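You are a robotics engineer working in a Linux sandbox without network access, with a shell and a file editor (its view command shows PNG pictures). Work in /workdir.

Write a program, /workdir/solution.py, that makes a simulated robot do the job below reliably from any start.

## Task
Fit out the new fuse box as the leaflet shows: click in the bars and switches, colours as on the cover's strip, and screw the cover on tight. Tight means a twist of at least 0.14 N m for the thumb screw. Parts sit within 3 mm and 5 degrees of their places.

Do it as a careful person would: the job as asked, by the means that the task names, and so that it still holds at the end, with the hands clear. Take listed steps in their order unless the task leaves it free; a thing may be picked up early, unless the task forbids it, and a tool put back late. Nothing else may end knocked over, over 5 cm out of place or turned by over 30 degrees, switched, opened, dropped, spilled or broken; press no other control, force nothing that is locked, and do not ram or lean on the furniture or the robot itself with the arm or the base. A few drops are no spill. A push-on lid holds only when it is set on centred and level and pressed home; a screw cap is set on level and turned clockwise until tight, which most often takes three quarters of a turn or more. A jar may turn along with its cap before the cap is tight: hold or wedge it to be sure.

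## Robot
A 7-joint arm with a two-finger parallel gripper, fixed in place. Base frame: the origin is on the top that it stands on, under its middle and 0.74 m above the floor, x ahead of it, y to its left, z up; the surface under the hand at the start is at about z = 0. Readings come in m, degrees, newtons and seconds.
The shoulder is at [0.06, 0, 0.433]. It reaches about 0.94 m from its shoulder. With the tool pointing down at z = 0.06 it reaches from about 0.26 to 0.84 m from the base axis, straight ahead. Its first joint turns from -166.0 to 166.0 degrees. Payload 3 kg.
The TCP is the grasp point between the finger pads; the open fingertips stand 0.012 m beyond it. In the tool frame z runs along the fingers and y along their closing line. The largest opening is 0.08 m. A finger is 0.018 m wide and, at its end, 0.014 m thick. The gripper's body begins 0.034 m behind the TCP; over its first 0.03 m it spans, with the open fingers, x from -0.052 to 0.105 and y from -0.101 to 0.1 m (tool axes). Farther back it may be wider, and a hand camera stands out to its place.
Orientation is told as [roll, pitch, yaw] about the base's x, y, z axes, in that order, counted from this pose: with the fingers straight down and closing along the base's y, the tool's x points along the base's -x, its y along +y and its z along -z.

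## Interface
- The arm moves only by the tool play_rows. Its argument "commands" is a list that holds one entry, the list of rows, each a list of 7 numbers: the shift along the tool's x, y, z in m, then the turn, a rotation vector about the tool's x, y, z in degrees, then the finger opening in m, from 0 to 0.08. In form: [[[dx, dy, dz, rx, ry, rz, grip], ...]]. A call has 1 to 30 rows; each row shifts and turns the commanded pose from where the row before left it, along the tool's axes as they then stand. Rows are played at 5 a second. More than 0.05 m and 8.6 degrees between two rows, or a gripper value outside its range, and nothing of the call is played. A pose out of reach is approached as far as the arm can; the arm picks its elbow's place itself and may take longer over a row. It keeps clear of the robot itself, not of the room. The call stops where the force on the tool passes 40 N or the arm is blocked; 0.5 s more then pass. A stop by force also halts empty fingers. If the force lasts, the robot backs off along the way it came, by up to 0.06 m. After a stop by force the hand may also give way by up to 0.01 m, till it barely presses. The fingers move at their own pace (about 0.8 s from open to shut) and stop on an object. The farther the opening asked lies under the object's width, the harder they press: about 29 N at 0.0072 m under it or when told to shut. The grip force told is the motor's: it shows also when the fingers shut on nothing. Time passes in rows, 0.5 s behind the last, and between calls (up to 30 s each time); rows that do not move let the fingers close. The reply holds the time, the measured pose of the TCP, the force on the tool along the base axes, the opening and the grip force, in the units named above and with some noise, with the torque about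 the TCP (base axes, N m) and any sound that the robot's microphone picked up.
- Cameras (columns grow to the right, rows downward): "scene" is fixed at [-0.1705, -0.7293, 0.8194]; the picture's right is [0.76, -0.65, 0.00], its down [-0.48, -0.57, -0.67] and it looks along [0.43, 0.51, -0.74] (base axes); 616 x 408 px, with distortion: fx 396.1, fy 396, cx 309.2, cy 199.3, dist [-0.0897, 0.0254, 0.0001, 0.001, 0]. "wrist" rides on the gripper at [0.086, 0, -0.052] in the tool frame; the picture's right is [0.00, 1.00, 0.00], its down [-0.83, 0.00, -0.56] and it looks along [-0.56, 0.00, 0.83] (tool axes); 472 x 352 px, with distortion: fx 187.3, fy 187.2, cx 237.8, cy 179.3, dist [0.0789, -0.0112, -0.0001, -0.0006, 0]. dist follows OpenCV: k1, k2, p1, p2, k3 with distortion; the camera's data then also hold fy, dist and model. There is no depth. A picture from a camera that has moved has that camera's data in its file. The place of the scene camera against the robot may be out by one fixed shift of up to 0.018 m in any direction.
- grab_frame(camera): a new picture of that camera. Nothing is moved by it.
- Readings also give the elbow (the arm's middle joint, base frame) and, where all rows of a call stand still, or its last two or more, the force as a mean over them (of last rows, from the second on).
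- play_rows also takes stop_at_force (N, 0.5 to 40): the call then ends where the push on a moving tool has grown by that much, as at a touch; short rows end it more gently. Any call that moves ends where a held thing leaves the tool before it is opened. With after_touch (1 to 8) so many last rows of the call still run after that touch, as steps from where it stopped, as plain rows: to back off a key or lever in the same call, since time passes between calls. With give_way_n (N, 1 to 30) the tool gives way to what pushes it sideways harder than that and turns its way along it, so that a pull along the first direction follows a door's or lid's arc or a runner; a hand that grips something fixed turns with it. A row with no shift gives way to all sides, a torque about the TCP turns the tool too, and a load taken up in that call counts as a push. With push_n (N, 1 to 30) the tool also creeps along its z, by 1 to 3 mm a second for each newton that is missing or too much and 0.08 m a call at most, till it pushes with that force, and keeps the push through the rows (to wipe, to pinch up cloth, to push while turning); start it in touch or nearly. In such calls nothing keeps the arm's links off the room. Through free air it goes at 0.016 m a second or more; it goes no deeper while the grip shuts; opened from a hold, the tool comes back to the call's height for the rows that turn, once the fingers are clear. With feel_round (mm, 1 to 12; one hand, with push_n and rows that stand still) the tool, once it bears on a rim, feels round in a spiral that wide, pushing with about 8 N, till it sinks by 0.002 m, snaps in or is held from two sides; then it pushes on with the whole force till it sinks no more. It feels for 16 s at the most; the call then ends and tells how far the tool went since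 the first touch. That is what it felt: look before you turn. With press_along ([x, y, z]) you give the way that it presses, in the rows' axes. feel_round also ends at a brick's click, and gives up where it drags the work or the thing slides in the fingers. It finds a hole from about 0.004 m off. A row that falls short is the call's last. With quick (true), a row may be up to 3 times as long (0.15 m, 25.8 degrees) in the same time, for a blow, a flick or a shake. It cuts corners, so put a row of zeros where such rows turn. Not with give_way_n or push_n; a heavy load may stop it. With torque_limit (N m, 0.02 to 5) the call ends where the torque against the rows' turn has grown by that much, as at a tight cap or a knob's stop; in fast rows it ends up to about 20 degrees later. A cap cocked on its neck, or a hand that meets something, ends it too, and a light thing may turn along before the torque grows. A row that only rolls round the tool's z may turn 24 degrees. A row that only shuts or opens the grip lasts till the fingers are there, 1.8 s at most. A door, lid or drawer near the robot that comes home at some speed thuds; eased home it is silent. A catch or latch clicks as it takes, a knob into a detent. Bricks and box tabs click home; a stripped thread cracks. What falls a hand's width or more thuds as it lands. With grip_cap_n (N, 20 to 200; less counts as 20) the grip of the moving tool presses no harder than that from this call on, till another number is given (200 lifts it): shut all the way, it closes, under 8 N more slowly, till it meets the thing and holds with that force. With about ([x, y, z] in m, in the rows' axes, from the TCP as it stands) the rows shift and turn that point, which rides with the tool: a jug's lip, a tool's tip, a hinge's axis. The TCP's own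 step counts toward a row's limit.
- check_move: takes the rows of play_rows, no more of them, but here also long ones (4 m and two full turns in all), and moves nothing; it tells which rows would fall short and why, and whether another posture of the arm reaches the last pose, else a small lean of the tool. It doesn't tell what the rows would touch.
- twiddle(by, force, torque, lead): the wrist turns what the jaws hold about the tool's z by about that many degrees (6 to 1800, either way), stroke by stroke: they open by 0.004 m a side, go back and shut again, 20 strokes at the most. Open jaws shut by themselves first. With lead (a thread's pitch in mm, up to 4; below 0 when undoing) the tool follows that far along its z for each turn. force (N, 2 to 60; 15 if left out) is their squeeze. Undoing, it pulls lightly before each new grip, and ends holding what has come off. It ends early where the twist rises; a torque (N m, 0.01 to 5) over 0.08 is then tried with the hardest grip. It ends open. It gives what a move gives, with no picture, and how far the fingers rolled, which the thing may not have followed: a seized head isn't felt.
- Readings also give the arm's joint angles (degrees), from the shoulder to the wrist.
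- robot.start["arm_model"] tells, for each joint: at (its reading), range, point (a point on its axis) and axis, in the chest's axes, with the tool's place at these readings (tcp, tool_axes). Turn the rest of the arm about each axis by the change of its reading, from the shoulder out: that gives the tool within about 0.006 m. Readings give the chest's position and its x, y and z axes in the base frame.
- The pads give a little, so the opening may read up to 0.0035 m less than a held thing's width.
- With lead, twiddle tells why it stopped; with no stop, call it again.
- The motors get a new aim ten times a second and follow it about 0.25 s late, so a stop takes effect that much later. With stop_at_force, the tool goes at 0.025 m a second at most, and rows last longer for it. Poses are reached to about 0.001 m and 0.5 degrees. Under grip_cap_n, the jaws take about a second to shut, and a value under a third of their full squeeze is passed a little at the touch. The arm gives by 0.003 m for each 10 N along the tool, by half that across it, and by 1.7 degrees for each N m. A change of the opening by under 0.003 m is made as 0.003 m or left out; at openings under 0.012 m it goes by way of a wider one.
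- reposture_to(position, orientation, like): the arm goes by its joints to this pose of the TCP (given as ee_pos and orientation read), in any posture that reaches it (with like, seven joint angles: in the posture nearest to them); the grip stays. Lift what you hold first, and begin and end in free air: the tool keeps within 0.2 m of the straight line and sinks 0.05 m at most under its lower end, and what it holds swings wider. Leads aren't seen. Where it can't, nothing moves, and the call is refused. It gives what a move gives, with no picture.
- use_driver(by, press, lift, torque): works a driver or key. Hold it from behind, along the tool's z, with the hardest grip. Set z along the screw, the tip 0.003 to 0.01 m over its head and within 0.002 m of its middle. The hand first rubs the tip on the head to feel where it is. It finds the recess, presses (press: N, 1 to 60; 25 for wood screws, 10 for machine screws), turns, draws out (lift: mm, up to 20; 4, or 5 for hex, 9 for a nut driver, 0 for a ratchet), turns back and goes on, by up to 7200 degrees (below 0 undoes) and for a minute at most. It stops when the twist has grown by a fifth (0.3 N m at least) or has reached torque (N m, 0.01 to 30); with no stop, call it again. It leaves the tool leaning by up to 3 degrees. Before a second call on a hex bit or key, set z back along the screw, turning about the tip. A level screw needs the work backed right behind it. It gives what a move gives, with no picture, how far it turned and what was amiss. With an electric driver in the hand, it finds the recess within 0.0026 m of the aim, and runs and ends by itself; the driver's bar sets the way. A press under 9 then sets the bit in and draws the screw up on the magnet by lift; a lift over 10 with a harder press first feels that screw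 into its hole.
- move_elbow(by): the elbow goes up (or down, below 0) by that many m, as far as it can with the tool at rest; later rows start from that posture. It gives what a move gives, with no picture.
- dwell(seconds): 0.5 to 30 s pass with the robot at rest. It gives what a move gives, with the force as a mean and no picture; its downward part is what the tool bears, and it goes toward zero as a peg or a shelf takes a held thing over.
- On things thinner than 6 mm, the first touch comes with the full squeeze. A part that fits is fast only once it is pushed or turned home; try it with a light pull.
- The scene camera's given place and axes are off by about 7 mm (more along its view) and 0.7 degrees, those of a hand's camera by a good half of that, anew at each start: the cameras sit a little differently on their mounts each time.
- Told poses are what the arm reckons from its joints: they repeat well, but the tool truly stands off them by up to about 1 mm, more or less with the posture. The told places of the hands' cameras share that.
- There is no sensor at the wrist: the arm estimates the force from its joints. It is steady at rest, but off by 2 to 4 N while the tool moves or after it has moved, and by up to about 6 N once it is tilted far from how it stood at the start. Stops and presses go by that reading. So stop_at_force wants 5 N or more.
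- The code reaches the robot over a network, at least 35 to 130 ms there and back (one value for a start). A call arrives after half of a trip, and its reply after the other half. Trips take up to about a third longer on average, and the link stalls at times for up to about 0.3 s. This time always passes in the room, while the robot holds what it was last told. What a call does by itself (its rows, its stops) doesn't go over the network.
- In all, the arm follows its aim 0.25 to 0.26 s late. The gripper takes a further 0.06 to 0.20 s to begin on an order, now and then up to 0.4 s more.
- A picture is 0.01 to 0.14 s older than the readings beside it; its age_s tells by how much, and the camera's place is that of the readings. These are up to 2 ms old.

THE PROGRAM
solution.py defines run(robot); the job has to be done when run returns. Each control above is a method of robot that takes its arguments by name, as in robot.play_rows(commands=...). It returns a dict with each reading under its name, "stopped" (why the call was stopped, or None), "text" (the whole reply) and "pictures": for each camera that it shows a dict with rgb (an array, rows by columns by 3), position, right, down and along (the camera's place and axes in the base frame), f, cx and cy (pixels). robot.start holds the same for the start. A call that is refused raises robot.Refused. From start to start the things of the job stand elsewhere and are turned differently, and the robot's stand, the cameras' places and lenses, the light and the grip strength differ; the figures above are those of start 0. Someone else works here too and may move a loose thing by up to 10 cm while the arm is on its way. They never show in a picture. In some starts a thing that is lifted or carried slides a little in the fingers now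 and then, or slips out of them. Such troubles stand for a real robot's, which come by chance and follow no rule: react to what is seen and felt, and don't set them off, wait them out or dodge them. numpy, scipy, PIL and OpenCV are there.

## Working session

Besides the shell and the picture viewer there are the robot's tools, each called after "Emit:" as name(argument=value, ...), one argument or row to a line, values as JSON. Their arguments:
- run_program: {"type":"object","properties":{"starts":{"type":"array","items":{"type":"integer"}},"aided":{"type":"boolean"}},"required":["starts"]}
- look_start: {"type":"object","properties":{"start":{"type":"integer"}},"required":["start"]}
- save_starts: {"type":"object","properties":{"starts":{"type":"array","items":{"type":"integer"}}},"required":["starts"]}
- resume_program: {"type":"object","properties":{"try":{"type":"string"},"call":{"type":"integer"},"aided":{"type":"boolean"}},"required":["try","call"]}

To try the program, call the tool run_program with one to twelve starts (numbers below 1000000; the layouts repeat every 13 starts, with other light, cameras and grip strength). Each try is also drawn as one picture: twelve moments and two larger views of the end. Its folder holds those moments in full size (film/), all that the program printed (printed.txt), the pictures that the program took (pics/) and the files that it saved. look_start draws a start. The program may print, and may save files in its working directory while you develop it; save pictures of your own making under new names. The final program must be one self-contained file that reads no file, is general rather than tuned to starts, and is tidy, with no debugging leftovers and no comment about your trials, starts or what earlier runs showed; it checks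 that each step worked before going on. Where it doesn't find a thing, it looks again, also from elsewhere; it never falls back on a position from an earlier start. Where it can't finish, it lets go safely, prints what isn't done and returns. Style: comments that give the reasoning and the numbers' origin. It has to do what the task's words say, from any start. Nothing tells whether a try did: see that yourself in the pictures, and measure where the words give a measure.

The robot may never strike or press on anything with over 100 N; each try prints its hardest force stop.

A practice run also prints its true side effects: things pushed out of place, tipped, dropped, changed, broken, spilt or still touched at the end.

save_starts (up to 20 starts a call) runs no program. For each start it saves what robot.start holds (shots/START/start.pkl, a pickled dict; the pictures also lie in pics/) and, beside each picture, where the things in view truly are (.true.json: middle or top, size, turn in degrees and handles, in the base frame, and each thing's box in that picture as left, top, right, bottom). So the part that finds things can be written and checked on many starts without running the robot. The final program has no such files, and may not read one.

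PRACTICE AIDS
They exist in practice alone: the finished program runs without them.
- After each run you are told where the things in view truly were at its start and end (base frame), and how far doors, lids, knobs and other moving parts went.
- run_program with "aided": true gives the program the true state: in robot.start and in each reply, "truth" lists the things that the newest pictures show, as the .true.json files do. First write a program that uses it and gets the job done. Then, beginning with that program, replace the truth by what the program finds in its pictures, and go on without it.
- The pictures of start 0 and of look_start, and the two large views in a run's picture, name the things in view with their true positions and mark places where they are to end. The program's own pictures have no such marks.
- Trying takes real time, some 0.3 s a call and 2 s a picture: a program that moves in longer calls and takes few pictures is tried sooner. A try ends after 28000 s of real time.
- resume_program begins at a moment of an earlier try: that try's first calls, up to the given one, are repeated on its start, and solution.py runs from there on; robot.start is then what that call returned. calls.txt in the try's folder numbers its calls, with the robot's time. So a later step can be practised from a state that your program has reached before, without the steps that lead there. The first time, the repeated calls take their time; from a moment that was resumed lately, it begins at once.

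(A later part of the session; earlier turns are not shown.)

```bash
cd /workdir; dev/lg 022_start15 260 | tail -120 | cut -c1-260 | awk 'NR<=45 || NR>95'; grep -c . runs/022_start15/log.txt; grep '=== step\|END' runs/022_start15/log.txt
```

```text
 679 shift_cover cover@[571.5 597.8 0 0 0 -113.4] [534.7 212.7 45.2 0 0.2 -139.6] [] [stand@[0 0 0 0 0 0.],box@[534.6 212.8 0.2 0 0.2 -139.6],leaflet@[781.5 31.5 0 30.3 -67.6 -117.1]] []
 679 set_aside cover@[571.5 597.8 0 0 0 -113.4] [534.7 212.7 45.2 0 0.2 -139.6] []
 679 grasp cover@[571.5 597.8 0 0 0 -113.4] [[[0.7 -46 51 -179.8 0 7.9],10,24],[[1.4 -46 50.9 -179.3 0 15.7],10,24],[[2.1 -46 50.7 -178.5 0 23.5],10,24]] 
 683 refresh box None [(0.0, 0), (0.0, 0), (0.0, 0), (0.0, 0), (0.0, 0)] moved [0 0 0 0 0 0.]
 685 > {'saf': 9} [529.3 616 50.2] F [-2.2, 1.1, -1.1] w 23.9 
 686 grip [0.2 -46.1 50.2 -8 0.3 -179.7] w 11.7 q [54.1, 74.0, -2.6, 57.4, 5.1, 43.7, -16.6]
 686 put_down cover@[511.5 537.8 0 0 0 -139.6]
 690 hold [(0.9, 378), (0.89, 379), (0.06, 413), (0.73, 365), (0.89, 382)] [0.7 -46.2 50.7 -7.9 0 -179.7]
 692 > {'saf': 9} [482.9 573.8 50.3] F [0.7, 0.2, -0.6] w 11.7 
 695 fit_cover
 695 grasp cover@[511.5 537.8 0 0 0 -139.6] 
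 699 refresh box None [(0.0, 0), (0.0, 0), (0.0, 0), (0.0, 0), (0.0, 0)] moved [0 0 0 0 0 0.]
 701 > {'saf': 9} [482.8 574.3 48 ] F [0.1, -1.6, -1.3] w 26.8 
 702 grip [-0.9 -46.1 48.2 0 0.1 179.7] w 11.7 q [59.6, 63.7, -7.5, 77.5, 10.6, 39.6, 7.7]
 702 bring [0 0 45 0 0 0.] 0 21
 706 hold [(0.85, 334), (0.85, 334), (0.36, 367), (0.49, 301), (0.39, 350)] [-1 -46.1 48.8 -0.1 0.4 179.8]
 706 refresh box True [(0.87, 675)] moved [-0.6 -0.5 0 0 0 -0.2]
 708 > {'saf': 9} [505.8 249.5 114.9] F [0.3, 0.7, -3.7] w 11.7 
 709 hold [(0.95, 236), (0.35, 260), (0.27, 290), (0.46, 263), (0.67, 243)] [-1.4 -46 48.8 -0.2 0.5 179.8]
 709 refresh box True [(0.84, 549)] moved [0.2 0.2 0 0 0 0 ]
 715 > {'saf': 9} [506 249 94.3] F [-1.1, 0.7, -0.5] w 11.7 
 717 === step 17 clock 1190.3 cpu 201
 718 fit_screw -133.00
 718 grasp thumb screw@[625.3 -30.6 8 0 0 40 ] 
 724 > {'saf': 9} [623.6 -31.6 39.3] F [-0.7, 1.6, -0.1] w 37.7 
 725 grip [-0.1 0.7 31.2 0 0.1 -30 ] w 20.3 q [11.5, 48.0, -11.7, 115.2, 26.9, 19.5, -32.1]
 725 bring [-133 0 78.3 0 0 -120 ] 0 5
 729 hold [(0.82, 40), (0.82, 40), (0.35, 37), (0.74, 42), (0.79, 39)] [-1.4 1.2 32.5 0 0.1 -29.9]
 729 refresh box True [(0.65, 649), (0.45, 681), (0.43, 591), (0.41, 747), (0.43, 544)] moved [0.3 -0.1 0 0 0 0 ]
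 731 > {'saf': 9} [635.6 296.5 116.1] F [-1.3, -0.9, 0.3] w 20.3 
 732 hold [(0.95, 22), (0.96, 23), (0.15, 33), (0.83, 23), (0.9, 21)] [-1.9 1.6 32.9 0 0.1 -29.9]
 732 refresh box True [(0.65, 606), (0.4, 646), (0.4, 560), (0.38, 685), (0.39, 521)] moved [0.4 1.3 0 0 0 0.5]
 738 > {'push_n': 5, 'feel_round': 3} [635 297.5 101.6] F [-1.0, 1.0, 0.6] w 20.0 STOP it sank and bears again, or is held from two sides orientation: [0.0, -0.3, 70.5] | mean force: [-1.47, 0.19, 3.48] | ft_torque: [-0.19, -0.28, 0.25] | joint angles: [31.4, 
 738 tip [-134.3 -0.7 68.3 -0.3 0.1 -120.3]
 739 > twiddle {'by': 60, 'force': 15, 'torque': 0.2, 'lead': 1} [633.8 298.7 102 ] F [-1.0, -0.5, -0.9] w 32.5 orientation: [0.1, -0.3, 10.6] | mean force: [-0.6, -0.03, -0.55] | ft_torque: [0.11, -0.11, 0.09] | joint angles: [37.1, 47.0, -9.7, 101.6, 13.4, 3
 742 > twiddle {'by': 60, 'force': 15, 'torque': 0.2, 'lead': 1} [633.4 298.6 100.6] F [-1.5, -0.5, -0.3] w 32.5 orientation: [0.3, 0.0, 10.3] | mean force: [-1.77, -0.31, -0.27] | ft_torque: [0.01, -0.24, 0.11] | joint angles: [32.4, 46.7, -5.0, 101.7, 7.4, 3
 744 > twiddle {'by': 60, 'force': 15, 'torque': 0.2, 'lead': 1} [633.9 299.1 102.3] F [-1.8, -0.1, -1.2] w 32.5 orientation: [0.2, 0.0, 10.4] | mean force: [-1.85, 0.04, -1.73] | ft_torque: [0.0, -0.38, 0.11] | joint angles: [29.8, 46.4, -2.3, 101.7, 3.5, 31.
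 746 > twiddle {'by': 60, 'force': 15, 'torque': 0.2, 'lead': 1} [634.1 298.5 101.8] F [0.4, -0.5, -2.1] w 32.5 orientation: [0.3, -0.3, 10.7] | mean force: [0.32, -0.38, -2.59] | ft_torque: [0.02, 0.0, -0.04] | joint angles: [27.7, 46.4, -0.2, 101.9, 0.6, 31.
 748 > twiddle {'by': 60, 'force': 15, 'torque': 0.2, 'lead': 1} [634.2 298.9 101 ] F [-0.1, -1.0, -1.3] w 32.5 orientation: [0.4, 0.0, 10.5] | mean force: [-0.24, -0.84, -1.29] | ft_torque: [0.08, -0.21, 0.21] | joint angles: [27.2, 46.6, 0.2, 101.6, 0.5, 31.
 750 > twiddle {'by': 60, 'force': 15, 'torque': 0.2, 'lead': 1} [633.5 299.1 102 ] F [-0.5, -0.4, -1.8] w 32.5 orientation: [0.0, -0.3, 10.5] | mean force: [-0.54, -0.14, -2.17] | ft_torque: [0.09, 0.02, 0.02] | joint angles: [27.5, 46.3, 0.0, 101.9, -0.2, 31
 752 > twiddle {'by': 60, 'force': 15, 'torque': 0.2, 'lead': 1} [634 298.8 100.1] F [-0.4, 0.3, 0.0] w 32.5 orientation: [0.6, 0.0, 10.5] | mean force: [-0.59, 0.58, -0.47] | ft_torque: [-0.06, -0.1, 0.16] | joint angles: [26.6, 46.6, 0.8, 101.6, 0.0, 31.6, 1
 754 > twiddle {'by': 60, 'force': 15, 'torque': 0.2, 'lead': 1} [634 299.3 100.7] F [-0.6, -0.7, -0.4] w 32.2 orientation: [0.0, 0.0, 10.5] | mean force: [-0.71, -0.47, -0.38] | ft_torque: [-0.01, -0.29, 0.02] | joint angles: [27.0, 46.6, 0.6, 101.4, -0.8, 31
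 756 > twiddle {'by': 60, 'force': 15, 'torque': 0.2, 'lead': 1} [633.7 299 100.5] F [-1.5, 1.3, -1.7] w 32.2 orientation: [0.3, -0.2, 10.6] | mean force: [-2.04, 1.07, -2.12] | ft_torque: [-0.16, -0.3, 0.15] | joint angles: [26.5, 46.5, 1.0, 101.8, -0.8, 31.4
 758 > twiddle {'by': 60, 'force': 15, 'torque': 0.2, 'lead': 1} [634.4 299.2 101.2] F [-0.8, -0.3, -1.2] w 32.2 orientation: [0.3, -0.1, 10.5] | mean force: [-0.45, -0.16, -1.84] | ft_torque: [-0.15, -0.26, 0.09] | joint angles: [26.4, 46.6, 1.1, 101.5, -1.1,
 760 > twiddle {'by': 60, 'force': 15, 'torque': 0.2, 'lead': 1} [634.3 298.5 99.7] F [-1.7, 0.7, 0.4] w 32.2 orientation: [0.1, -0.3, 10.4] | mean force: [-1.79, 0.82, 0.42] | ft_torque: [-0.31, -0.25, 0.12] | joint angles: [26.5, 46.7, 1.0, 101.7, -1.4, 31.3
 857 > twiddle {'by': 60, 'force': 15, 'torque': 0.2, 'lead': 1} [431.2 127.1 101 ] F [0.3, -0.6, -3.1] w 32.2 orientation: [0.2, 0.1, 10.1] | mean force: [0.13, -0.27, -3.05] | ft_torque: [0.03, -0.18, -0.05] | joint angles: [17.3, 24.1, 0.8, 153.2, -3.0, 2.7
 860 > twiddle {'by': 60, 'force': 15, 'torque': 0.2, 'lead': 1} [431.4 126.9 99.9] F [-1.4, -0.3, -1.9] w 32.2 orientation: [-0.1, 0.0, 10.4] | mean force: [-1.47, -0.29, -1.94] | ft_torque: [-0.08, -0.17, 0.05] | joint angles: [18.1, 24.3, 0.1, 153.1, -3.3, 
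 862 > twiddle {'by': 60, 'force': 15, 'torque': 0.2, 'lead': 1} [431.5 127 100.3] F [-2.6, -0.5, -3.4] w 32.2 orientation: [0.0, 0.1, 10.2] | mean force: [-2.7, -0.43, -3.72] | ft_torque: [-0.01, -0.44, -0.14] | joint angles: [17.6, 24.2, 0.5, 153.1, -3.2, 2.
 864 > twiddle {'by': 60, 'force': 15, 'torque': 0.2, 'lead': 1} [431.4 127 99.3] F [-2.6, 0.0, -3.5] w 32.2 orientation: [0.2, 0.1, 10.1] | mean force: [-2.82, 0.22, -3.57] | ft_torque: [0.08, -0.49, 0.04] | joint angles: [17.3, 24.4, 0.8, 153.1, -3.1, 2.6, 1
 866 > twiddle {'by': 60, 'force': 15, 'torque': 0.2, 'lead': 1} [431 126.8 99.3] F [-2.6, -1.2, -2.0] w 32.2 orientation: [-0.3, 0.1, 10.4] | mean force: [-2.78, -0.96, -2.0] | ft_torque: [0.17, -0.43, 0.14] | joint angles: [18.5, 24.4, -0.2, 153.1, -3.6, 2.7
 868 > twiddle {'by': 60, 'force': 15, 'torque': 0.2, 'lead': 1} [431.5 126.9 100.3] F [-1.9, -0.1, -2.0] w 32.0 orientation: [0.1, 0.0, 10.0] | mean force: [-1.71, -0.08, -2.41] | ft_torque: [-0.04, -0.37, -0.03] | joint angles: [17.6, 24.3, 0.5, 153.2, -3.4,
 870 > twiddle {'by': 60, 'force': 15, 'torque': 0.2, 'lead': 1} [430.8 126.8 99.5] F [-2.2, 1.0, -3.0] w 32.0 orientation: [0.1, 0.1, 10.2] | mean force: [-2.26, 0.99, -3.63] | ft_torque: [-0.11, -0.36, 0.02] | joint angles: [17.4, 24.4, 0.6, 153.2, -3.5, 2.6
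 872 > twiddle {'by': 60, 'force': 15, 'torque': 0.2, 'lead': 1} [431.4 126.9 98.2] F [-1.6, -0.9, -1.3] w 32.2 orientation: [-0.1, 0.3, 10.1] | mean force: [-1.71, -1.05, -1.16] | ft_torque: [0.05, -0.23, 0.02] | joint angles: [17.8, 24.6, 0.3, 152.8, -3.5, 2
 874 > twiddle {'by': 60, 'force': 15, 'torque': 0.2, 'lead': 1} [431.5 127.1 99.8] F [-0.3, -0.5, -3.6] w 32.2 orientation: [0.1, 0.0, 10.1] | mean force: [-0.33, -0.33, -4.05] | ft_torque: [0.06, -0.09, -0.05] | joint angles: [17.3, 24.4, 0.7, 153.1, -3.5, 2
 876 > twiddle {'by': 60, 'force': 15, 'torque': 0.2, 'lead': 1} [431.9 127.2 98.8] F [-1.0, -0.5, -1.2] w 32.2 orientation: [0.0, -0.1, 10.4] | mean force: [-1.13, -0.35, -1.2] | ft_torque: [0.23, -0.18, 0.04] | joint angles: [17.7, 24.6, 0.3, 153.0, -3.7, 2.
 878 > twiddle {'by': 60, 'force': 15, 'torque': 0.2, 'lead': 1} [431.6 126.4 99.6] F [-2.4, -2.1, -1.3] w 32.2 orientation: [0.2, 0.1, 10.1] | mean force: [-2.87, -1.78, -1.76] | ft_torque: [0.19, -0.29, -0.1] | joint angles: [16.8, 24.5, 1.0, 153.0, -3.6, 2.
 880 > twiddle {'by': 60, 'force': 15, 'torque': 0.2, 'lead': 1} [432.1 126.8 97.4] F [-3.2, 0.3, -1.4] w 32.2 orientation: [0.1, 0.2, 10.3] | mean force: [-3.19, 0.48, -1.48] | ft_torque: [-0.01, -0.38, -0.08] | joint angles: [17.2, 24.9, 0.7, 152.8, -3.6, 2.
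 882 > twiddle {'by': 60, 'force': 15, 'torque': 0.2, 'lead': 1} [431.5 126.9 98.1] F [-0.2, 0.1, 0.0] w 32.2 orientation: [-0.2, 0.0, 10.3] | mean force: [-0.44, 0.16, -0.19] | ft_torque: [-0.07, -0.08, 0.0] | joint angles: [18.2, 24.7, -0.1, 153.0, -3.8, 2.4
 885 > twiddle {'by': 60, 'force': 15, 'torque': 0.2, 'lead': 1} [431.8 127 98.3] F [-0.1, -1.5, -3.4] w 32.2 orientation: [0.4, -0.1, 10.3] | mean force: [-0.18, -1.39, -3.33] | ft_torque: [0.04, -0.18, -0.08] | joint angles: [16.7, 24.8, 1.1, 153.0, -3.6, 2.
 887 > twiddle {'by': 60, 'force': 15, 'torque': 0.2, 'lead': 1} [431.2 127.1 98.6] F [-1.2, 0.6, -3.2] w 32.2 orientation: [0.1, 0.3, 10.0] | mean force: [-1.09, 1.02, -3.56] | ft_torque: [-0.16, -0.24, 0.03] | joint angles: [17.2, 24.6, 0.7, 152.9, -3.6, 2.8
 889 > twiddle {'by': 60, 'force': 15, 'torque': 0.2, 'lead': 1} [431 127.1 97.5] F [-2.7, 0.7, -2.0] w 32.2 orientation: [-0.2, 0.1, 10.4] | mean force: [-2.79, 0.71, -1.95] | ft_torque: [0.01, -0.37, 0.15] | joint angles: [18.0, 24.8, 0.1, 152.9, -3.9, 2.4, 
 891 > twiddle {'by': 60, 'force': 15, 'torque': 0.2, 'lead': 1} [431.7 126.8 98.2] F [-2.4, 0.9, -0.4] w 32.2 orientation: [0.0, 0.1, 10.0] | mean force: [-2.29, 1.09, -0.79] | ft_torque: [-0.26, -0.27, -0.08] | joint angles: [17.5, 24.7, 0.5, 152.9, -3.7, 2.
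 893 > twiddle {'by': 60, 'force': 15, 'torque': 0.2, 'lead': 1} [431.6 126.9 97 ] F [-1.6, -0.9, -2.8] w 32.2 orientation: [0.2, 0.1, 10.3] | mean force: [-1.73, -0.54, -2.8] | ft_torque: [0.27, -0.42, 0.06] | joint angles: [17.1, 25.0, 0.8, 152.9, -3.8, 2.2,
 895 > twiddle {'by': 60, 'force': 15, 'torque': 0.2, 'lead': 1} [431.1 126.7 97.1] F [-2.2, 1.6, -2.6] w 32.2 orientation: [0.2, 0.1, 10.3] | mean force: [-2.66, 1.9, -3.04] | ft_torque: [-0.26, -0.36, 0.18] | joint angles: [17.0, 24.9, 0.9, 153.0, -3.7, 2.2,
 897 > twiddle {'by': 60, 'force': 15, 'torque': 0.2, 'lead': 1} [431.6 127.1 97.8] F [-1.2, -0.5, -2.8] w 32.2 orientation: [-0.3, 0.0, 10.3] | mean force: [-1.01, -0.58, -3.34] | ft_torque: [-0.09, -0.28, -0.03] | joint angles: [18.3, 24.8, -0.2, 152.9, -4.0
 899 > twiddle {'by': 60, 'force': 15, 'torque': 0.2, 'lead': 1} [431.9 126.9 96.7] F [-1.2, -0.3, -1.6] w 32.2 orientation: [0.3, 0.1, 10.0] | mean force: [-1.61, -0.15, -2.21] | ft_torque: [0.1, -0.23, 0.06] | joint angles: [16.9, 25.1, 1.0, 152.8, -3.7, 2.1
 901 > twiddle {'by': 60, 'force': 15, 'torque': 0.2, 'lead': 1} [431.3 127.9 97.5] F [-1.8, -1.6, -3.6] w 32.2 orientation: [-0.1, 0.3, 10.2] | mean force: [-1.92, -1.84, -3.8] | ft_torque: [0.11, -0.34, 0.01] | joint angles: [18.0, 24.8, 0.2, 152.7, -4.0, 2.
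 903 > twiddle {'by': 60, 'force': 15, 'torque': 0.2, 'lead': 1} [431.2 127 97.2] F [-1.8, 0.5, -3.6] w 32.2 orientation: [-0.1, -0.2, 10.2] | mean force: [-1.81, 0.5, -3.86] | ft_torque: [-0.12, -0.37, -0.05] | joint angles: [18.0, 24.9, 0.1, 153.1, -3.9, 1.8
 905 > twiddle {'by': 60, 'force': 15, 'torque': 0.2, 'lead': 1} [432.3 126.6 95.6] F [-1.4, -0.8, -1.9] w 32.2 STOP the twist at the wrist rose to the torque asked for orientation: [0.1, -0.2, 47.9] | mean force: [-1.41, -0.82, -1.94] | ft_torque: [0.01, -0.1
 908 END photos 115 cpu 215 clock 1898.0
790
  49  === step 1 clock 117.3 cpu 106
  58  === step 2 clock 128.3 cpu 106
  59  === step 3 clock 129.2 cpu 106
 104  === step 4 clock 222.2 cpu 108
 126  === step 5 clock 261.1 cpu 109
 149  === step 6 clock 303.0 cpu 111
 172  === step 7 clock 333.5 cpu 113
 196  === step 8 clock 366.4 cpu 116
 220  === step 9 clock 399.5 cpu 118
 252  === step 10 clock 443.7 cpu 120
 293  === step 11 clock 512.7 cpu 125
 335  === step 12 clock 586.3 cpu 129
 572  === step 13 clock 948.0 cpu 174
 613  === step 14 clock 1016.9 cpu 179
 637  === step 15 clock 1058.2 cpu 186
 661  === step 16 clock 1100.6 cpu 192
 717  === step 17 clock 1190.3 cpu 201
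 814  === step 18 clock 1548.5 cpu 211
 908  END photos 115 cpu 215 clock 1898.0
```

```bash
cd /workdir; grep -n 'twiddle' runs/024_start15/log.txt | grep -v 'w 29.. *|\? *orient' | tail -32 | cut -c1-520
```

```text
210: 285   > twiddle {'by': 60, 'force': 15, 'torque': 0.22, 'lead': 0.8} [433.1 127.2  97.3] F [-0.5, 1.2, -1.5] w 32.5   orientation: [-0.1, -0.2, 11.7] | ft_torque: [-0.26, -0.02, 0.01] | fingers rolled: 60.0 | strokes: 1
212: 288   > twiddle {'by': 60, 'force': 15, 'torque': 0.22, 'lead': 0.8} [432.7 126.8  98. ] F [-0.3, -0.1, -0.6] w 32.5   orientation: [0.1, -0.1, 11.5] | ft_torque: [-0.09, 0.02, -0.08] | fingers rolled: 60.0 | strokes: 1
213: 290   > twiddle {'by': 60, 'force': 15, 'torque': 0.22, 'lead': 0.8} [433.4 127.   98. ] F [-1.9, 1.4, -0.9] w 32.5   orientation: [0.1, 0.0, 11.9] | ft_torque: [-0.27, -0.2, 0.07] | fingers rolled: 60.0 | strokes: 1
215: 293   > twiddle {'by': 60, 'force': 15, 'torque': 0.22, 'lead': 0.8} [433.6 127.3  97.7] F [-2.0, 1.0, -1.6] w 32.5   orientation: [0.2, 0.1, 11.8] | ft_torque: [-0.14, -0.21, 0.2] | fingers rolled: 60.0 | strokes: 1
216: 295   > twiddle {'by': 60, 'force': 15, 'torque': 0.22, 'lead': 0.8} [432.8 127.   97.5] F [-1.3, -1.0, 1.1] w 32.5   orientation: [-0.1, 0.0, 11.4] | ft_torque: [0.07, -0.19, -0.08] | fingers rolled: 60.0 | strokes: 1
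218: 298   > twiddle {'by': 60, 'force': 15, 'torque': 0.22, 'lead': 0.8} [432.7 127.   98.3] F [-0.7, -0.6, 0.0] w 32.5   orientation: [-0.1, -0.1, 11.9] | ft_torque: [-0.02, -0.18, -0.02] | fingers rolled: 60.0 | strokes: 1
219: 300   > twiddle {'by': 60, 'force': 15, 'torque': 0.22, 'lead': 0.8} [432.6 127.   98. ] F [-0.8, -0.3, -1.6] w 32.5   orientation: [-0.1, -0.3, 11.3] | ft_torque: [0.08, -0.01, -0.02] | fingers rolled: 60.0 | strokes: 1
221: 303   > twiddle {'by': 60, 'force': 15, 'torque': 0.22, 'lead': 0.8} [432.1 126.7  97.5] F [-2.1, 1.3, 0.7] w 32.5   orientation: [0.2, 0.2, 11.7] | ft_torque: [-0.24, -0.24, 0.08] | fingers rolled: 60.0 | strokes: 1
222: 305   > twiddle {'by': 60, 'force': 15, 'torque': 0.22, 'lead': 0.8} [432.9 126.8  98.9] F [-1.5, -0.7, -0.8] w 32.5   orientation: [0.1, -0.3, 11.9] | ft_torque: [0.09, -0.12, -0.13] | fingers rolled: 60.0 | strokes: 1
224: 308   > twiddle {'by': 60, 'force': 15, 'torque': 0.22, 'lead': 0.8} [433.2 127.1  97.4] F [-1.2, 0.3, -2.0] w 32.5   orientation: [0.1, 0.0, 11.5] | ft_torque: [0.12, -0.12, -0.07] | fingers rolled: 60.0 | strokes: 1
225: 310   > twiddle {'by': 60, 'force': 15, 'torque': 0.22, 'lead': 0.8} [433.  127.1  97.8] F [-0.9, -0.1, -0.7] w 32.5   orientation: [0.0, 0.0, 11.8] | ft_torque: [0.06, -0.17, 0.12] | fingers rolled: 60.0 | strokes: 1
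227: 313   > twiddle {'by': 60, 'force': 15, 'torque': 0.22, 'lead': 0.8} [432.5 127.   98.1] F [-1.0, -1.6, -1.3] w 32.5   orientation: [0.0, -0.1, 11.8] | ft_torque: [0.17, -0.32, -0.01] | fingers rolled: 60.0 | strokes: 1
228: 315   > twiddle {'by': 60, 'force': 15, 'torque': 0.22, 'lead': 0.8} [433.1 127.2  98.4] F [-0.4, -0.7, -1.9] w 32.5   orientation: [0.1, -0.1, 11.3] | ft_torque: [-0.15, -0.14, -0.07] | fingers rolled: 60.0 | strokes: 1
230: 318   > twiddle {'by': 60, 'force': 15, 'torque': 0.22, 'lead': 0.8} [433.1 127.4  97.1] F [0.5, -0.4, -0.9] w 32.5   orientation: [0.2, 0.1, 12.0] | ft_torque: [-0.01, 0.14, -0.05] | fingers rolled: 60.0 | strokes: 1
231: 320   > twiddle {'by': 60, 'force': 15, 'torque': 0.22, 'lead': 0.8} [432.4 127.   98. ] F [-1.0, 0.0, -1.2] w 32.5   orientation: [-0.1, -0.4, 11.6] | ft_torque: [0.05, -0.15, 0.11] | fingers rolled: 60.0 | strokes: 1
233: 323   > twiddle {'by': 60, 'force': 15, 'torque': 0.22, 'lead': 0.8} [432.5 127.3  97.9] F [0.8, 1.1, -1.7] w 32.5   orientation: [0.2, 0.0, 11.7] | ft_torque: [-0.29, 0.02, 0.05] | fingers rolled: 60.0 | strokes: 1
234: 325   > twiddle {'by': 60, 'force': 15, 'torque': 0.22, 'lead': 0.8} [433.5 127.2  98.3] F [-0.4, 1.6, -1.6] w 32.5   orientation: [0.1, 0.1, 11.9] | ft_torque: [-0.21, -0.09, 0.04] | fingers rolled: 60.0 | strokes: 1
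236: 328   > twiddle {'by': 60, 'force': 15, 'torque': 0.22, 'lead': 0.8} [432.7 126.9  97.5] F [-2.1, 0.7, -2.2] w 32.5   orientation: [0.1, -0.1, 11.4] | ft_torque: [-0.23, -0.24, 0.02] | fingers rolled: 60.0 | strokes: 1
237: 330   > twiddle {'by': 60, 'force': 15, 'torque': 0.22, 'lead': 0.8} [432.3 126.9  97.6] F [-0.5, 0.6, -1.2] w 32.5   orientation: [-0.1, 0.0, 11.4] | ft_torque: [-0.38, 0.0, 0.06] | fingers rolled: 60.0 | strokes: 1
239: 333   > twiddle {'by': 60, 'force': 15, 'torque': 0.22, 'lead': 0.8} [432.8 127.1  98. ] F [-1.4, 0.9, -2.2] w 32.5   orientation: [-0.1, 0.0, 11.8] | ft_torque: [-0.28, -0.13, -0.11] | fingers rolled: 60.0 | strokes: 1
240: 335   > twiddle {'by': 60, 'force': 15, 'torque': 0.22, 'lead': 0.8} [432.7 127.4  97.7] F [-0.5, 0.8, -1.1] w 32.5   orientation: [0.3, -0.2, 11.9] | ft_torque: [-0.15, -0.03, 0.12] | fingers rolled: 60.0 | strokes: 1
242: 338   > twiddle {'by': 60, 'force': 15, 'torque': 0.22, 'lead': 0.8} [432.9 127.1  97.3] F [-1.6, 0.1, -1.8] w 32.5   orientation: [-0.1, 0.0, 11.6] | ft_torque: [-0.11, -0.21, 0.03] | fingers rolled: 60.0 | strokes: 1
243: 340   > twiddle {'by': 60, 'force': 15, 'torque': 0.22, 'lead': 0.8} [432.1 126.5  98. ] F [-1.4, -0.1, -2.2] w 33.3 STOP the twist at the wrist rose to the torque asked for  orientation: [0.1, -0.1, 46.3] | ft_torque: [-0.17, -0.23, -0.12] | fingers rolled: 22.0 | strokes: 2
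245: 343   > twiddle {'by': 60, 'force': 15, 'torque': 0.22, 'lead': 0.8} [433.  127.7  97.4] F [-1.5, 0.3, -1.8] w 32.2 STOP the twist at the wrist rose to the torque asked for  orientation: [0.0, -0.2, 39.5] | ft_torque: [-0.03, -0.14, 0.14] | fingers rolled: 22.0 | strokes: 2
247: 346   > twiddle {'by': 60, 'force': 15, 'torque': 0.22, 'lead': 0.8} [432.5 127.3  97.5] F [-1.3, 1.7, -1.5] w 32.2 STOP the twist at the wrist rose to the torque asked for  orientation: [-0.1, -0.1, 67.6] | ft_torque: [-0.36, -0.16, -0.06] | fingers rolled: 2.0 | strokes: 2
249: 349   > twiddle {'by': 60, 'force': 15, 'torque': 0.3, 'lead': 0.8} [432.7 127.   97.5] F [-3.2, 0.8, -1.0] w 32.2   orientation: [0.0, -0.3, 11.9] | ft_torque: [-0.29, -0.18, 0.01] | fingers rolled: 60.0 | strokes: 1
251: 352   > twiddle {'by': 60, 'force': 15, 'torque': 0.4, 'lead': 0.8} [432.7 127.   98.3] F [-0.8, -0.4, -0.4] w 32.2   orientation: [0.1, -0.1, 11.5] | ft_torque: [-0.1, 0.0, -0.07] | fingers rolled: 60.0 | strokes: 1
253: 355   > twiddle {'by': 60, 'force': 15, 'torque': 0.5, 'lead': 0.8} [432.3 127.1  98. ] F [0.1, -2.1, -1.6] w 32.2   orientation: [0.0, 0.0, 11.7] | ft_torque: [0.18, -0.14, 0.12] | fingers rolled: 60.0 | strokes: 1
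255: 358   > twiddle {'by': 60, 'force': 15, 'torque': 0.65, 'lead': 0.8} [433.1 127.4  97.5] F [0.5, 1.3, -0.6] w 32.2   orientation: [0.0, 0.1, 11.8] | ft_torque: [-0.24, 0.05, 0.03] | fingers rolled: 60.0 | strokes: 1
257: 361   > twiddle {'by': 60, 'force': 15, 'torque': 0.8, 'lead': 0.8} [432.9 127.   98.8] F [0.4, 0.4, -1.1] w 32.5   orientation: [0.2, -0.2, 11.4] | ft_torque: [-0.21, 0.03, 0.06] | fingers rolled: 60.0 | strokes: 1
259: 364   > twiddle {'by': 60, 'force': 15, 'torque': 1, 'lead': 0.8} [432.1 126.8  97.5] F [-1.0, 0.5, -0.6] w 32.5   orientation: [-0.1, 0.1, 11.8] | ft_torque: [-0.12, -0.15, 0.04] | fingers rolled: 60.0 | strokes: 1
261: 367   > twiddle {'by': 60, 'force': 15, 'torque': 1.3, 'lead': 0.8} [433.5 127.4  98.3] F [-1.8, -0.5, -1.8] w 32.5   orientation: [0.3, 0.1, 11.4] | ft_torque: [-0.24, -0.24, 0.14] | fingers rolled: 60.0 | strokes: 1
```

```bash
cd /workdir; grep -n 'twiddle\|truth' runs/023_start15/log.txt | tail -22 | sed -E 's/ +/ /g; s/orientation.*ft_torque/T/' | cut -c1-330; echo; grep -n 'twiddle\|truth' runs/024_start15/log.txt | sed -E 's/ +/ /g; s/orientation.*ft_torque/T/' | grep -n -B3 -A3 STOP | cut -c1-330 | head -40; grep -o 'grasp_force[^,]*' -r runs/022_start15/calls.txt | head -3; head -c 600 runs/022_start15/calls.txt
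```

```text
55-164: 217 > twiddle {'by': 60, 'force': 15, 'torque': 0.22, 'lead': 0.8} [631. 303.5 97.2] F [0.0, 0.2, 0.4] w 32.2 T: [-0.04, 0.04, -0.03] | fingers rolled: 60.0 | strokes: 1
56-165: 218 truth 36 [('front', [0.532, 0.215, 0.071], -138.0, 0, [0.046, 0.096]), ('thumb', [0.632, 0.303, 0.08], -97.0, 0, [0.065, 0.094])]
57-166: 220 > twiddle {'by': 60, 'force': 15, 'torque': 0.22, 'lead': 0.8} [632.6 304.1 98.1] F [-1.3, 1.1, -2.1] w 32.2 T: [-0.25, -0.06, -0.06] | fingers rolled: 60.0 | strokes: 3
58:167: 222 > twiddle {'by': 60, 'force': 15, 'torque': 0.22, 'lead': 0.8} [631.5 303.7 98.3] F [0.0, -0.2, 0.8] w 32.2 STOP the twist at the wrist rose to the torque asked for T: [0.11, -0.02, -0.07] | fingers rolled: 2.0 | strokes: 2
59-168: 223 truth 38 [('front', [0.532, 0.215, 0.071], -138.0, 0, [0.046, 0.096]), ('thumb', [0.632, 0.303, 0.08], -100.0, 0, [0.065, 0.094])]
60-189: 250 > twiddle {'by': 60, 'force': 15, 'torque': 0.22, 'lead': 0.8} [433.2 127. 97.7] F [-1.5, -0.4, 0.9] w 32.8 T: [-0.09, -0.18, 0.02] | fingers rolled: 60.0 | strokes: 1
61-190: 251 truth 0 [('front', [0.532, 0.215, 0.071], -138.0, 0, [0.046, 0.096]), ('thumb', [0.632, 0.303, 0.08], -100.0, 0, [0.065, 0.094]), ('thumb', [0.432, 0.126, 0.085], -169.0, 0, [0.07, 0.099])]
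--
111-240: 335 > twiddle {'by': 60, 'force': 15, 'torque': 0.22, 'lead': 0.8} [432.7 127.4 97.7] F [-0.5, 0.8, -1.1] w 32.5 T: [-0.15, -0.03, 0.12] | fingers rolled: 60.0 | strokes: 1
112-241: 336 truth 34 [('front', [0.532, 0.215, 0.071], -138.0, 0, [0.046, 0.096]), ('thumb', [0.631, 0.303, 0.08], -100.0, 0, [0.065, 0.094]), ('thumb', [0.432, 0.126, 0.08], -50.0, 0, [0.066, 0.095])]
113-242: 338 > twiddle {'by': 60, 'force': 15, 'torque': 0.22, 'lead': 0.8} [432.9 127.1 97.3] F [-1.6, 0.1, -1.8] w 32.5 T: [-0.11, -0.21, 0.03] | fingers rolled: 60.0 | strokes: 1
114:243: 340 > twiddle {'by': 60, 'force': 15, 'torque': 0.22, 'lead': 0.8} [432.1 126.5 98. ] F [-1.4, -0.1, -2.2] w 33.3 STOP the twist at the wrist rose to the torque asked for T: [-0.17, -0.23, -0.12] | fingers rolled: 22.0 | strokes: 2
115-244: 341 truth 36 [('front', [0.532, 0.215, 0.071], -138.0, 0, [0.046, 0.096]), ('thumb', [0.631, 0.303, 0.08], -100.0, 0, [0.065, 0.094]), ('thumb', [0.432, 0.127, 0.08], -118.0, 0, [0.065, 0.094])]
116:245: 343 > twiddle {'by': 60, 'force': 15, 'torque': 0.22, 'lead': 0.8} [433. 127.7 97.4] F [-1.5, 0.3, -1.8] w 32.2 STOP the twist at the wrist rose to the torque asked for T: [-0.03, -0.14, 0.14] | fingers rolled: 22.0 | strokes: 2
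117-246: 344 truth 0 [('front', [0.532, 0.215, 0.071], -138.0, 0, [0.046, 0.096]), ('thumb', [0.631, 0.303, 0.08], -100.0, 0, [0.065, 0.094]), ('thumb', [0.432, 0.127, 0.08], -123.0, 0, [0.065, 0.094])]
118:247: 346 > twiddle {'by': 60, 'force': 15, 'torque': 0.22, 'lead': 0.8} [432.5 127.3 97.5] F [-1.3, 1.7, -1.5] w 32.2 STOP the twist at the wrist rose to the torque asked for T: [-0.36, -0.16, -0.06] | fingers rolled: 2.0 | strokes: 2
119-248: 347 truth 0 [('front', [0.532, 0.215, 0.071], -138.0, 0, [0.046, 0.096]), ('thumb', [0.631, 0.303, 0.08], -100.0, 0, [0.065, 0.094]), ('thumb', [0.432, 0.127, 0.08], -124.0, 0, [0.065, 0.094])]
120-249: 349 > twiddle {'by': 60, 'force': 15, 'torque': 0.3, 'lead': 0.8} [432.7 127. 97.5] F [-3.2, 0.8, -1.0] w 32.2 T: [-0.29, -0.18, 0.01] | fingers rolled: 60.0 | strokes: 1
121-250: 350 truth 0 [('front', [0.532, 0.215, 0.071], -138.0, 0, [0.046, 0.096]), ('thumb', [0.631, 0.303, 0.08], -100.0, 0, [0.065, 0.094]), ('thumb', [0.432, 0.127, 0.08], -126.0, 0, [0.065, 0.094])]
1 3.1 s play_rows
2 3.2 s grab_frame
3 4.8 s play_rows
4 4.8 s grab_frame
5 7.0 s play_rows
6 7.0 s grab_frame
7 9.3 s play_rows
8 9.3 s grab_frame
9 10.7 s play_rows
10 10.7 s grab_frame
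11 12.0 s play_rows
12 12.1 s grab_frame
13 13.4 s play_rows
14 13.5 s grab_frame
15 14.8 s play_rows
16 14.9 s grab_frame
17 16.2 s play_rows
18 16.3 s grab_frame
19 48.4 s play_rows
20 50.7 s reposture_to
21 50.7 s check_move
22 50.8 s check_move
23 57.5 s play_rows
24 58.6 s play_rows
25 58.7 s grab_frame
26 59.8 s check_move
27 59.8 s check_move
28 63.6 s play_rows
29 63.6 s grab_frame
30 64.9 s check_mov
```

```bash
cd /workdir; grep -n 'twiddle\|truth' runs/024_start15/log.txt | sed -E 's/ +/ /g; s/orientation.*ft_torque/T/; s/\(.front.*0.094\]\), //; s/\[4[0-9. ]*\] F \[[^]]*\]//' | tail -32 | cut -c1-200; grep -n 'truth' runs/024_start15/log.txt | sed -E 's/ +/ /g' | awk '{print $4, $(NF-3)}' | tr '\n' ';'; cat runs/024_start15/printed.txt | tail -5; ls runs/024_start15 | grep -v pkl
```

```text
231: 320 > twiddle {'by': 60, 'force': 15, 'torque': 0.22, 'lead': 0.8}  w 32.5 T: [0.05, -0.15, 0.11] | fingers rolled: 60.0 | strokes: 1
232: 321 truth 28 [('thumb', [0.432, 0.126, 0.081], -50.0, 0, [0.066, 0.095])]
233: 323 > twiddle {'by': 60, 'force': 15, 'torque': 0.22, 'lead': 0.8}  w 32.5 T: [-0.29, 0.02, 0.05] | fingers rolled: 60.0 | strokes: 1
234: 325 > twiddle {'by': 60, 'force': 15, 'torque': 0.22, 'lead': 0.8}  w 32.5 T: [-0.21, -0.09, 0.04] | fingers rolled: 60.0 | strokes: 1
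235: 326 truth 30 [('thumb', [0.432, 0.127, 0.081], -170.0, 0, [0.066, 0.095])]
236: 328 > twiddle {'by': 60, 'force': 15, 'torque': 0.22, 'lead': 0.8}  w 32.5 T: [-0.23, -0.24, 0.02] | fingers rolled: 60.0 | strokes: 1
237: 330 > twiddle {'by': 60, 'force': 15, 'torque': 0.22, 'lead': 0.8}  w 32.5 T: [-0.38, 0.0, 0.06] | fingers rolled: 60.0 | strokes: 1
238: 331 truth 32 [('thumb', [0.432, 0.127, 0.08], 70.0, 0, [0.066, 0.095])]
239: 333 > twiddle {'by': 60, 'force': 15, 'torque': 0.22, 'lead': 0.8}  w 32.5 T: [-0.28, -0.13, -0.11] | fingers rolled: 60.0 | strokes: 1
240: 335 > twiddle {'by': 60, 'force': 15, 'torque': 0.22, 'lead': 0.8}  w 32.5 T: [-0.15, -0.03, 0.12] | fingers rolled: 60.0 | strokes: 1
241: 336 truth 34 [('thumb', [0.432, 0.126, 0.08], -50.0, 0, [0.066, 0.095])]
242: 338 > twiddle {'by': 60, 'force': 15, 'torque': 0.22, 'lead': 0.8}  w 32.5 T: [-0.11, -0.21, 0.03] | fingers rolled: 60.0 | strokes: 1
243: 340 > twiddle {'by': 60, 'force': 15, 'torque': 0.22, 'lead': 0.8}  w 33.3 STOP the twist at the wrist rose to the torque asked for T: [-0.17, -0.23, -0.12] | fingers rolled: 22.0 | strokes: 2
244: 341 truth 36 [('thumb', [0.432, 0.127, 0.08], -118.0, 0, [0.065, 0.094])]
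245: 343 > twiddle {'by': 60, 'force': 15, 'torque': 0.22, 'lead': 0.8}  w 32.2 STOP the twist at the wrist rose to the torque asked for T: [-0.03, -0.14, 0.14] | fingers rolled: 22.0 | strokes: 2
246: 344 truth 0 [('thumb', [0.432, 0.127, 0.08], -123.0, 0, [0.065, 0.094])]
247: 346 > twiddle {'by': 60, 'force': 15, 'torque': 0.22, 'lead': 0.8}  w 32.2 STOP the twist at the wrist rose to the torque asked for T: [-0.36, -0.16, -0.06] | fingers rolled: 2.0 | strokes: 2
248: 347 truth 0 [('thumb', [0.432, 0.127, 0.08], -124.0, 0, [0.065, 0.094])]
249: 349 > twiddle {'by': 60, 'force': 15, 'torque': 0.3, 'lead': 0.8}  w 32.2 T: [-0.29, -0.18, 0.01] | fingers rolled: 60.0 | strokes: 1
250: 350 truth 0 [('thumb', [0.432, 0.127, 0.08], -126.0, 0, [0.065, 0.094])]
251: 352 > twiddle {'by': 60, 'force': 15, 'torque': 0.4, 'lead': 0.8}  w 32.2 T: [-0.1, 0.0, -0.07] | fingers rolled: 60.0 | strokes: 1
252: 353 truth 0 [('thumb', [0.432, 0.127, 0.08], -128.0, 0, [0.065, 0.094])]
253: 355 > twiddle {'by': 60, 'force': 15, 'torque': 0.5, 'lead': 0.8}  w 32.2 T: [0.18, -0.14, 0.12] | fingers rolled: 60.0 | strokes: 1
254: 356 truth 0 [('thumb', [0.432, 0.127, 0.08], -129.0, 0, [0.065, 0.094])]
255: 358 > twiddle {'by': 60, 'force': 15, 'torque': 0.65, 'lead': 0.8}  w 32.2 T: [-0.24, 0.05, 0.03] | fingers rolled: 60.0 | strokes: 1
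256: 359 truth 0 [('thumb', [0.432, 0.127, 0.08], -131.0, 0, [0.065, 0.094])]
257: 361 > twiddle {'by': 60, 'force': 15, 'torque': 0.8, 'lead': 0.8}  w 32.5 T: [-0.21, 0.03, 0.06] | fingers rolled: 60.0 | strokes: 1
258: 362 truth 0 [('thumb', [0.432, 0.126, 0.08], -132.0, 0, [0.065, 0.094])]
259: 364 > twiddle {'by': 60, 'force': 15, 'torque': 1, 'lead': 0.8}  w 32.5 T: [-0.12, -0.15, 0.04] | fingers rolled: 60.0 | strokes: 1
260: 365 truth 0 [('thumb', [0.432, 0.126, 0.08], -134.0, 0, [0.065, 0.094])]
261: 367 > twiddle {'by': 60, 'force': 15, 'torque': 1.3, 'lead': 0.8}  w 32.5 T: [-0.24, -0.24, 0.14] | fingers rolled: 60.0 | strokes: 1
262: 368 truth 0 [('thumb', [0.432, 0.126, 0.08], -135.0, 0, [0.065, 0.094])]
0 -143.0,;2 97.0,;4 -24.0,;6 -144.0,;8 96.0,;10 -24.0,;12 -145.0,;14 95.0,;16 -25.0,;18 -145.0,;20 94.0,;22 -27.0,;24 -148.0,;26 91.0,;28 -31.0,;30 -152.0,;32 88.0,;34 -33.0,;36 -97.0,;38 -100.0,;0 -169.0,;2 72.0,;4 -48.0,;6 -168.0,;8 72.0,;10 -49.0,;12 -169.0,;14 72.0,;16 -49.0,;18 -169.0,;20 71.0,;22 -49.0,;24 -169.0,;26 70.0,;28 -50.0,;30 -170.0,;32 70.0,;34 -50.0,;36 -118.0,;0 -123.0,;0 -124.0,;0 -126.0,;0 -128.0,;0 -129.0,;0 -131.0,;0 -132.0,;0 -134.0,;0 -135.0,;calls.txt
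film
film.png
log.txt
pics
printed.txt
solution.py
```

```bash
cd /workdir; for r in runs/01[1-9]* runs/02*; do [ -f $r/log.txt ] && echo "$r grips=$(grep -c ' grip ' $r/log.txt) lost=$(grep -c 'not in the fingers' $r/log.txt)"; done; for r in 011_ 013_ 015_start12 017 018 019 020 021_start25 022_start25; do echo "== $r"; dev/lg $r 170 | grep -B3 -A4 'not in the fingers' | grep -v 'refresh\|hold' | head -40; done
```

```text
runs/011_start11 grips=3 lost=0
runs/012_start11 grips=2 lost=1
runs/013_start11 grips=9 lost=2
runs/014_start11 grips=0 lost=0
runs/015_start12 grips=3 lost=0
runs/015_start2 grips=0 lost=0
runs/017_start12 grips=0 lost=0
runs/018_start12 grips=17 lost=2
runs/019_start12 grips=8 lost=0
runs/020_start12 grips=1 lost=0
runs/021_start13 grips=1 lost=0
runs/021_start14 grips=7 lost=0
runs/021_start15 grips=18 lost=0
runs/021_start25 grips=15 lost=0
runs/022_start15 grips=25 lost=0
runs/022_start25 grips=16 lost=0
runs/023_start15 grips=1 lost=0
runs/024_start15 grips=4 lost=1
== 011_
== 013_
 220 grip [-2.6 -0.7 57.6 0 0.1 0 ] w 44.8 q [-26.9, 74.3, 56.8, 103.9, -80.3, 54.8, 57.2]
 220 bring [54 0 30.5 0 0 0 ] -2 23
 222 > {} [594.6 272.2 166 ] F [-0.4, 0.7, -0.6] w 28.1 STOP the held thing left the tool; the commanded pose is now the measured one 
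 222 TROUBLE the wide switch is not in the fingers
 223 find_again wide switch@[597.4 273.5 108.4 0 -0.4 11.9]
 226 found wide switch@[583.2 290.3 0 0 0 -3.6]
 226 fit_switch [purple,2,54.00]
 226 grasp wide switch@[583.2 290.3 0 0 0 -3.6] 
--
 232 grip [-2.6 -0.2 57.1 0.2 0 0 ] w 44.8 q [-24.7, 73.2, 55.8, 104.9, -79.7, 53.4, 75.3]
 232 bring [54 0 30.5 0 0 0 ] -2 23
 234 > {} [580 289.7 163.3] F [-0.9, 1.1, 0.6] w 0.0 STOP the held thing left the tool; the commanded pose is now the measured one 
 234 TROUBLE the wide switch is not in the fingers
 235 find_again wide switch@[582.6 289.3 106.2 -0.4 -0.1 -3.8]
 238 found wide switch@[578.9 294 0 0 0 -12.5]
 238 fit_switch [purple,2,54.00]
 238 grasp wide switch@[578.9 294 0 0 0 -12.5] 
== 015_start12
== 017
== 018
 247 grip [-2.4 0.6 58.2 0.3 0.3 -0.2] w 44.6 q [16.5, 72.3, -2.9, 57.9, 3.8, 50.2, -17.2]
 247 bring [-9 0 30.5 0 0 0 ] -2 23
 249 > {} [768 207 166.3] F [-1.2, -1.2, 0.7] w 0.0 STOP the held thing left the tool; the commanded pose is now the measured one 
 249 TROUBLE the breaker is not in the fingers
 250 find_again breaker@[770.6 207.7 108.1 0 -0.2 29.6]
 253 found breaker@[759.1 154.5 8.8 60.2 -74.7 60.2]
 253 fit_switch [blue,1,-9.00]
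 253 grasp breaker@[759.1 154.5 8.8 60.2 -74.7 60.2] 
--
 327 grip [-2 0.3 57.8 0 0 0.1] w 44.6 q [-15.8, 82.2, 60.2, 85.9, -78.8, 61.2, 68.2]
 327 bring [-45 0 30.5 0 0 0 ] -2 23
 329 > {} [542 330.8 166.1] F [-0.4, -0.3, -0.1] w 0.0 STOP the held thing left the tool HEARD thud 
 329 TROUBLE the breaker is not in the fingers
 330 find_again breaker@[544.1 330.4 108.3 0 -0.1 -1.6]
 333 found breaker@[617.7 324.3 0 0 0 -4 ]
 333 fit_switch [yellow,1,-45.00]
 333 grasp breaker@[617.7 324.3 0 0 0 -4 ] 
== 019
== 020
== 021_start25
== 022_start25
```

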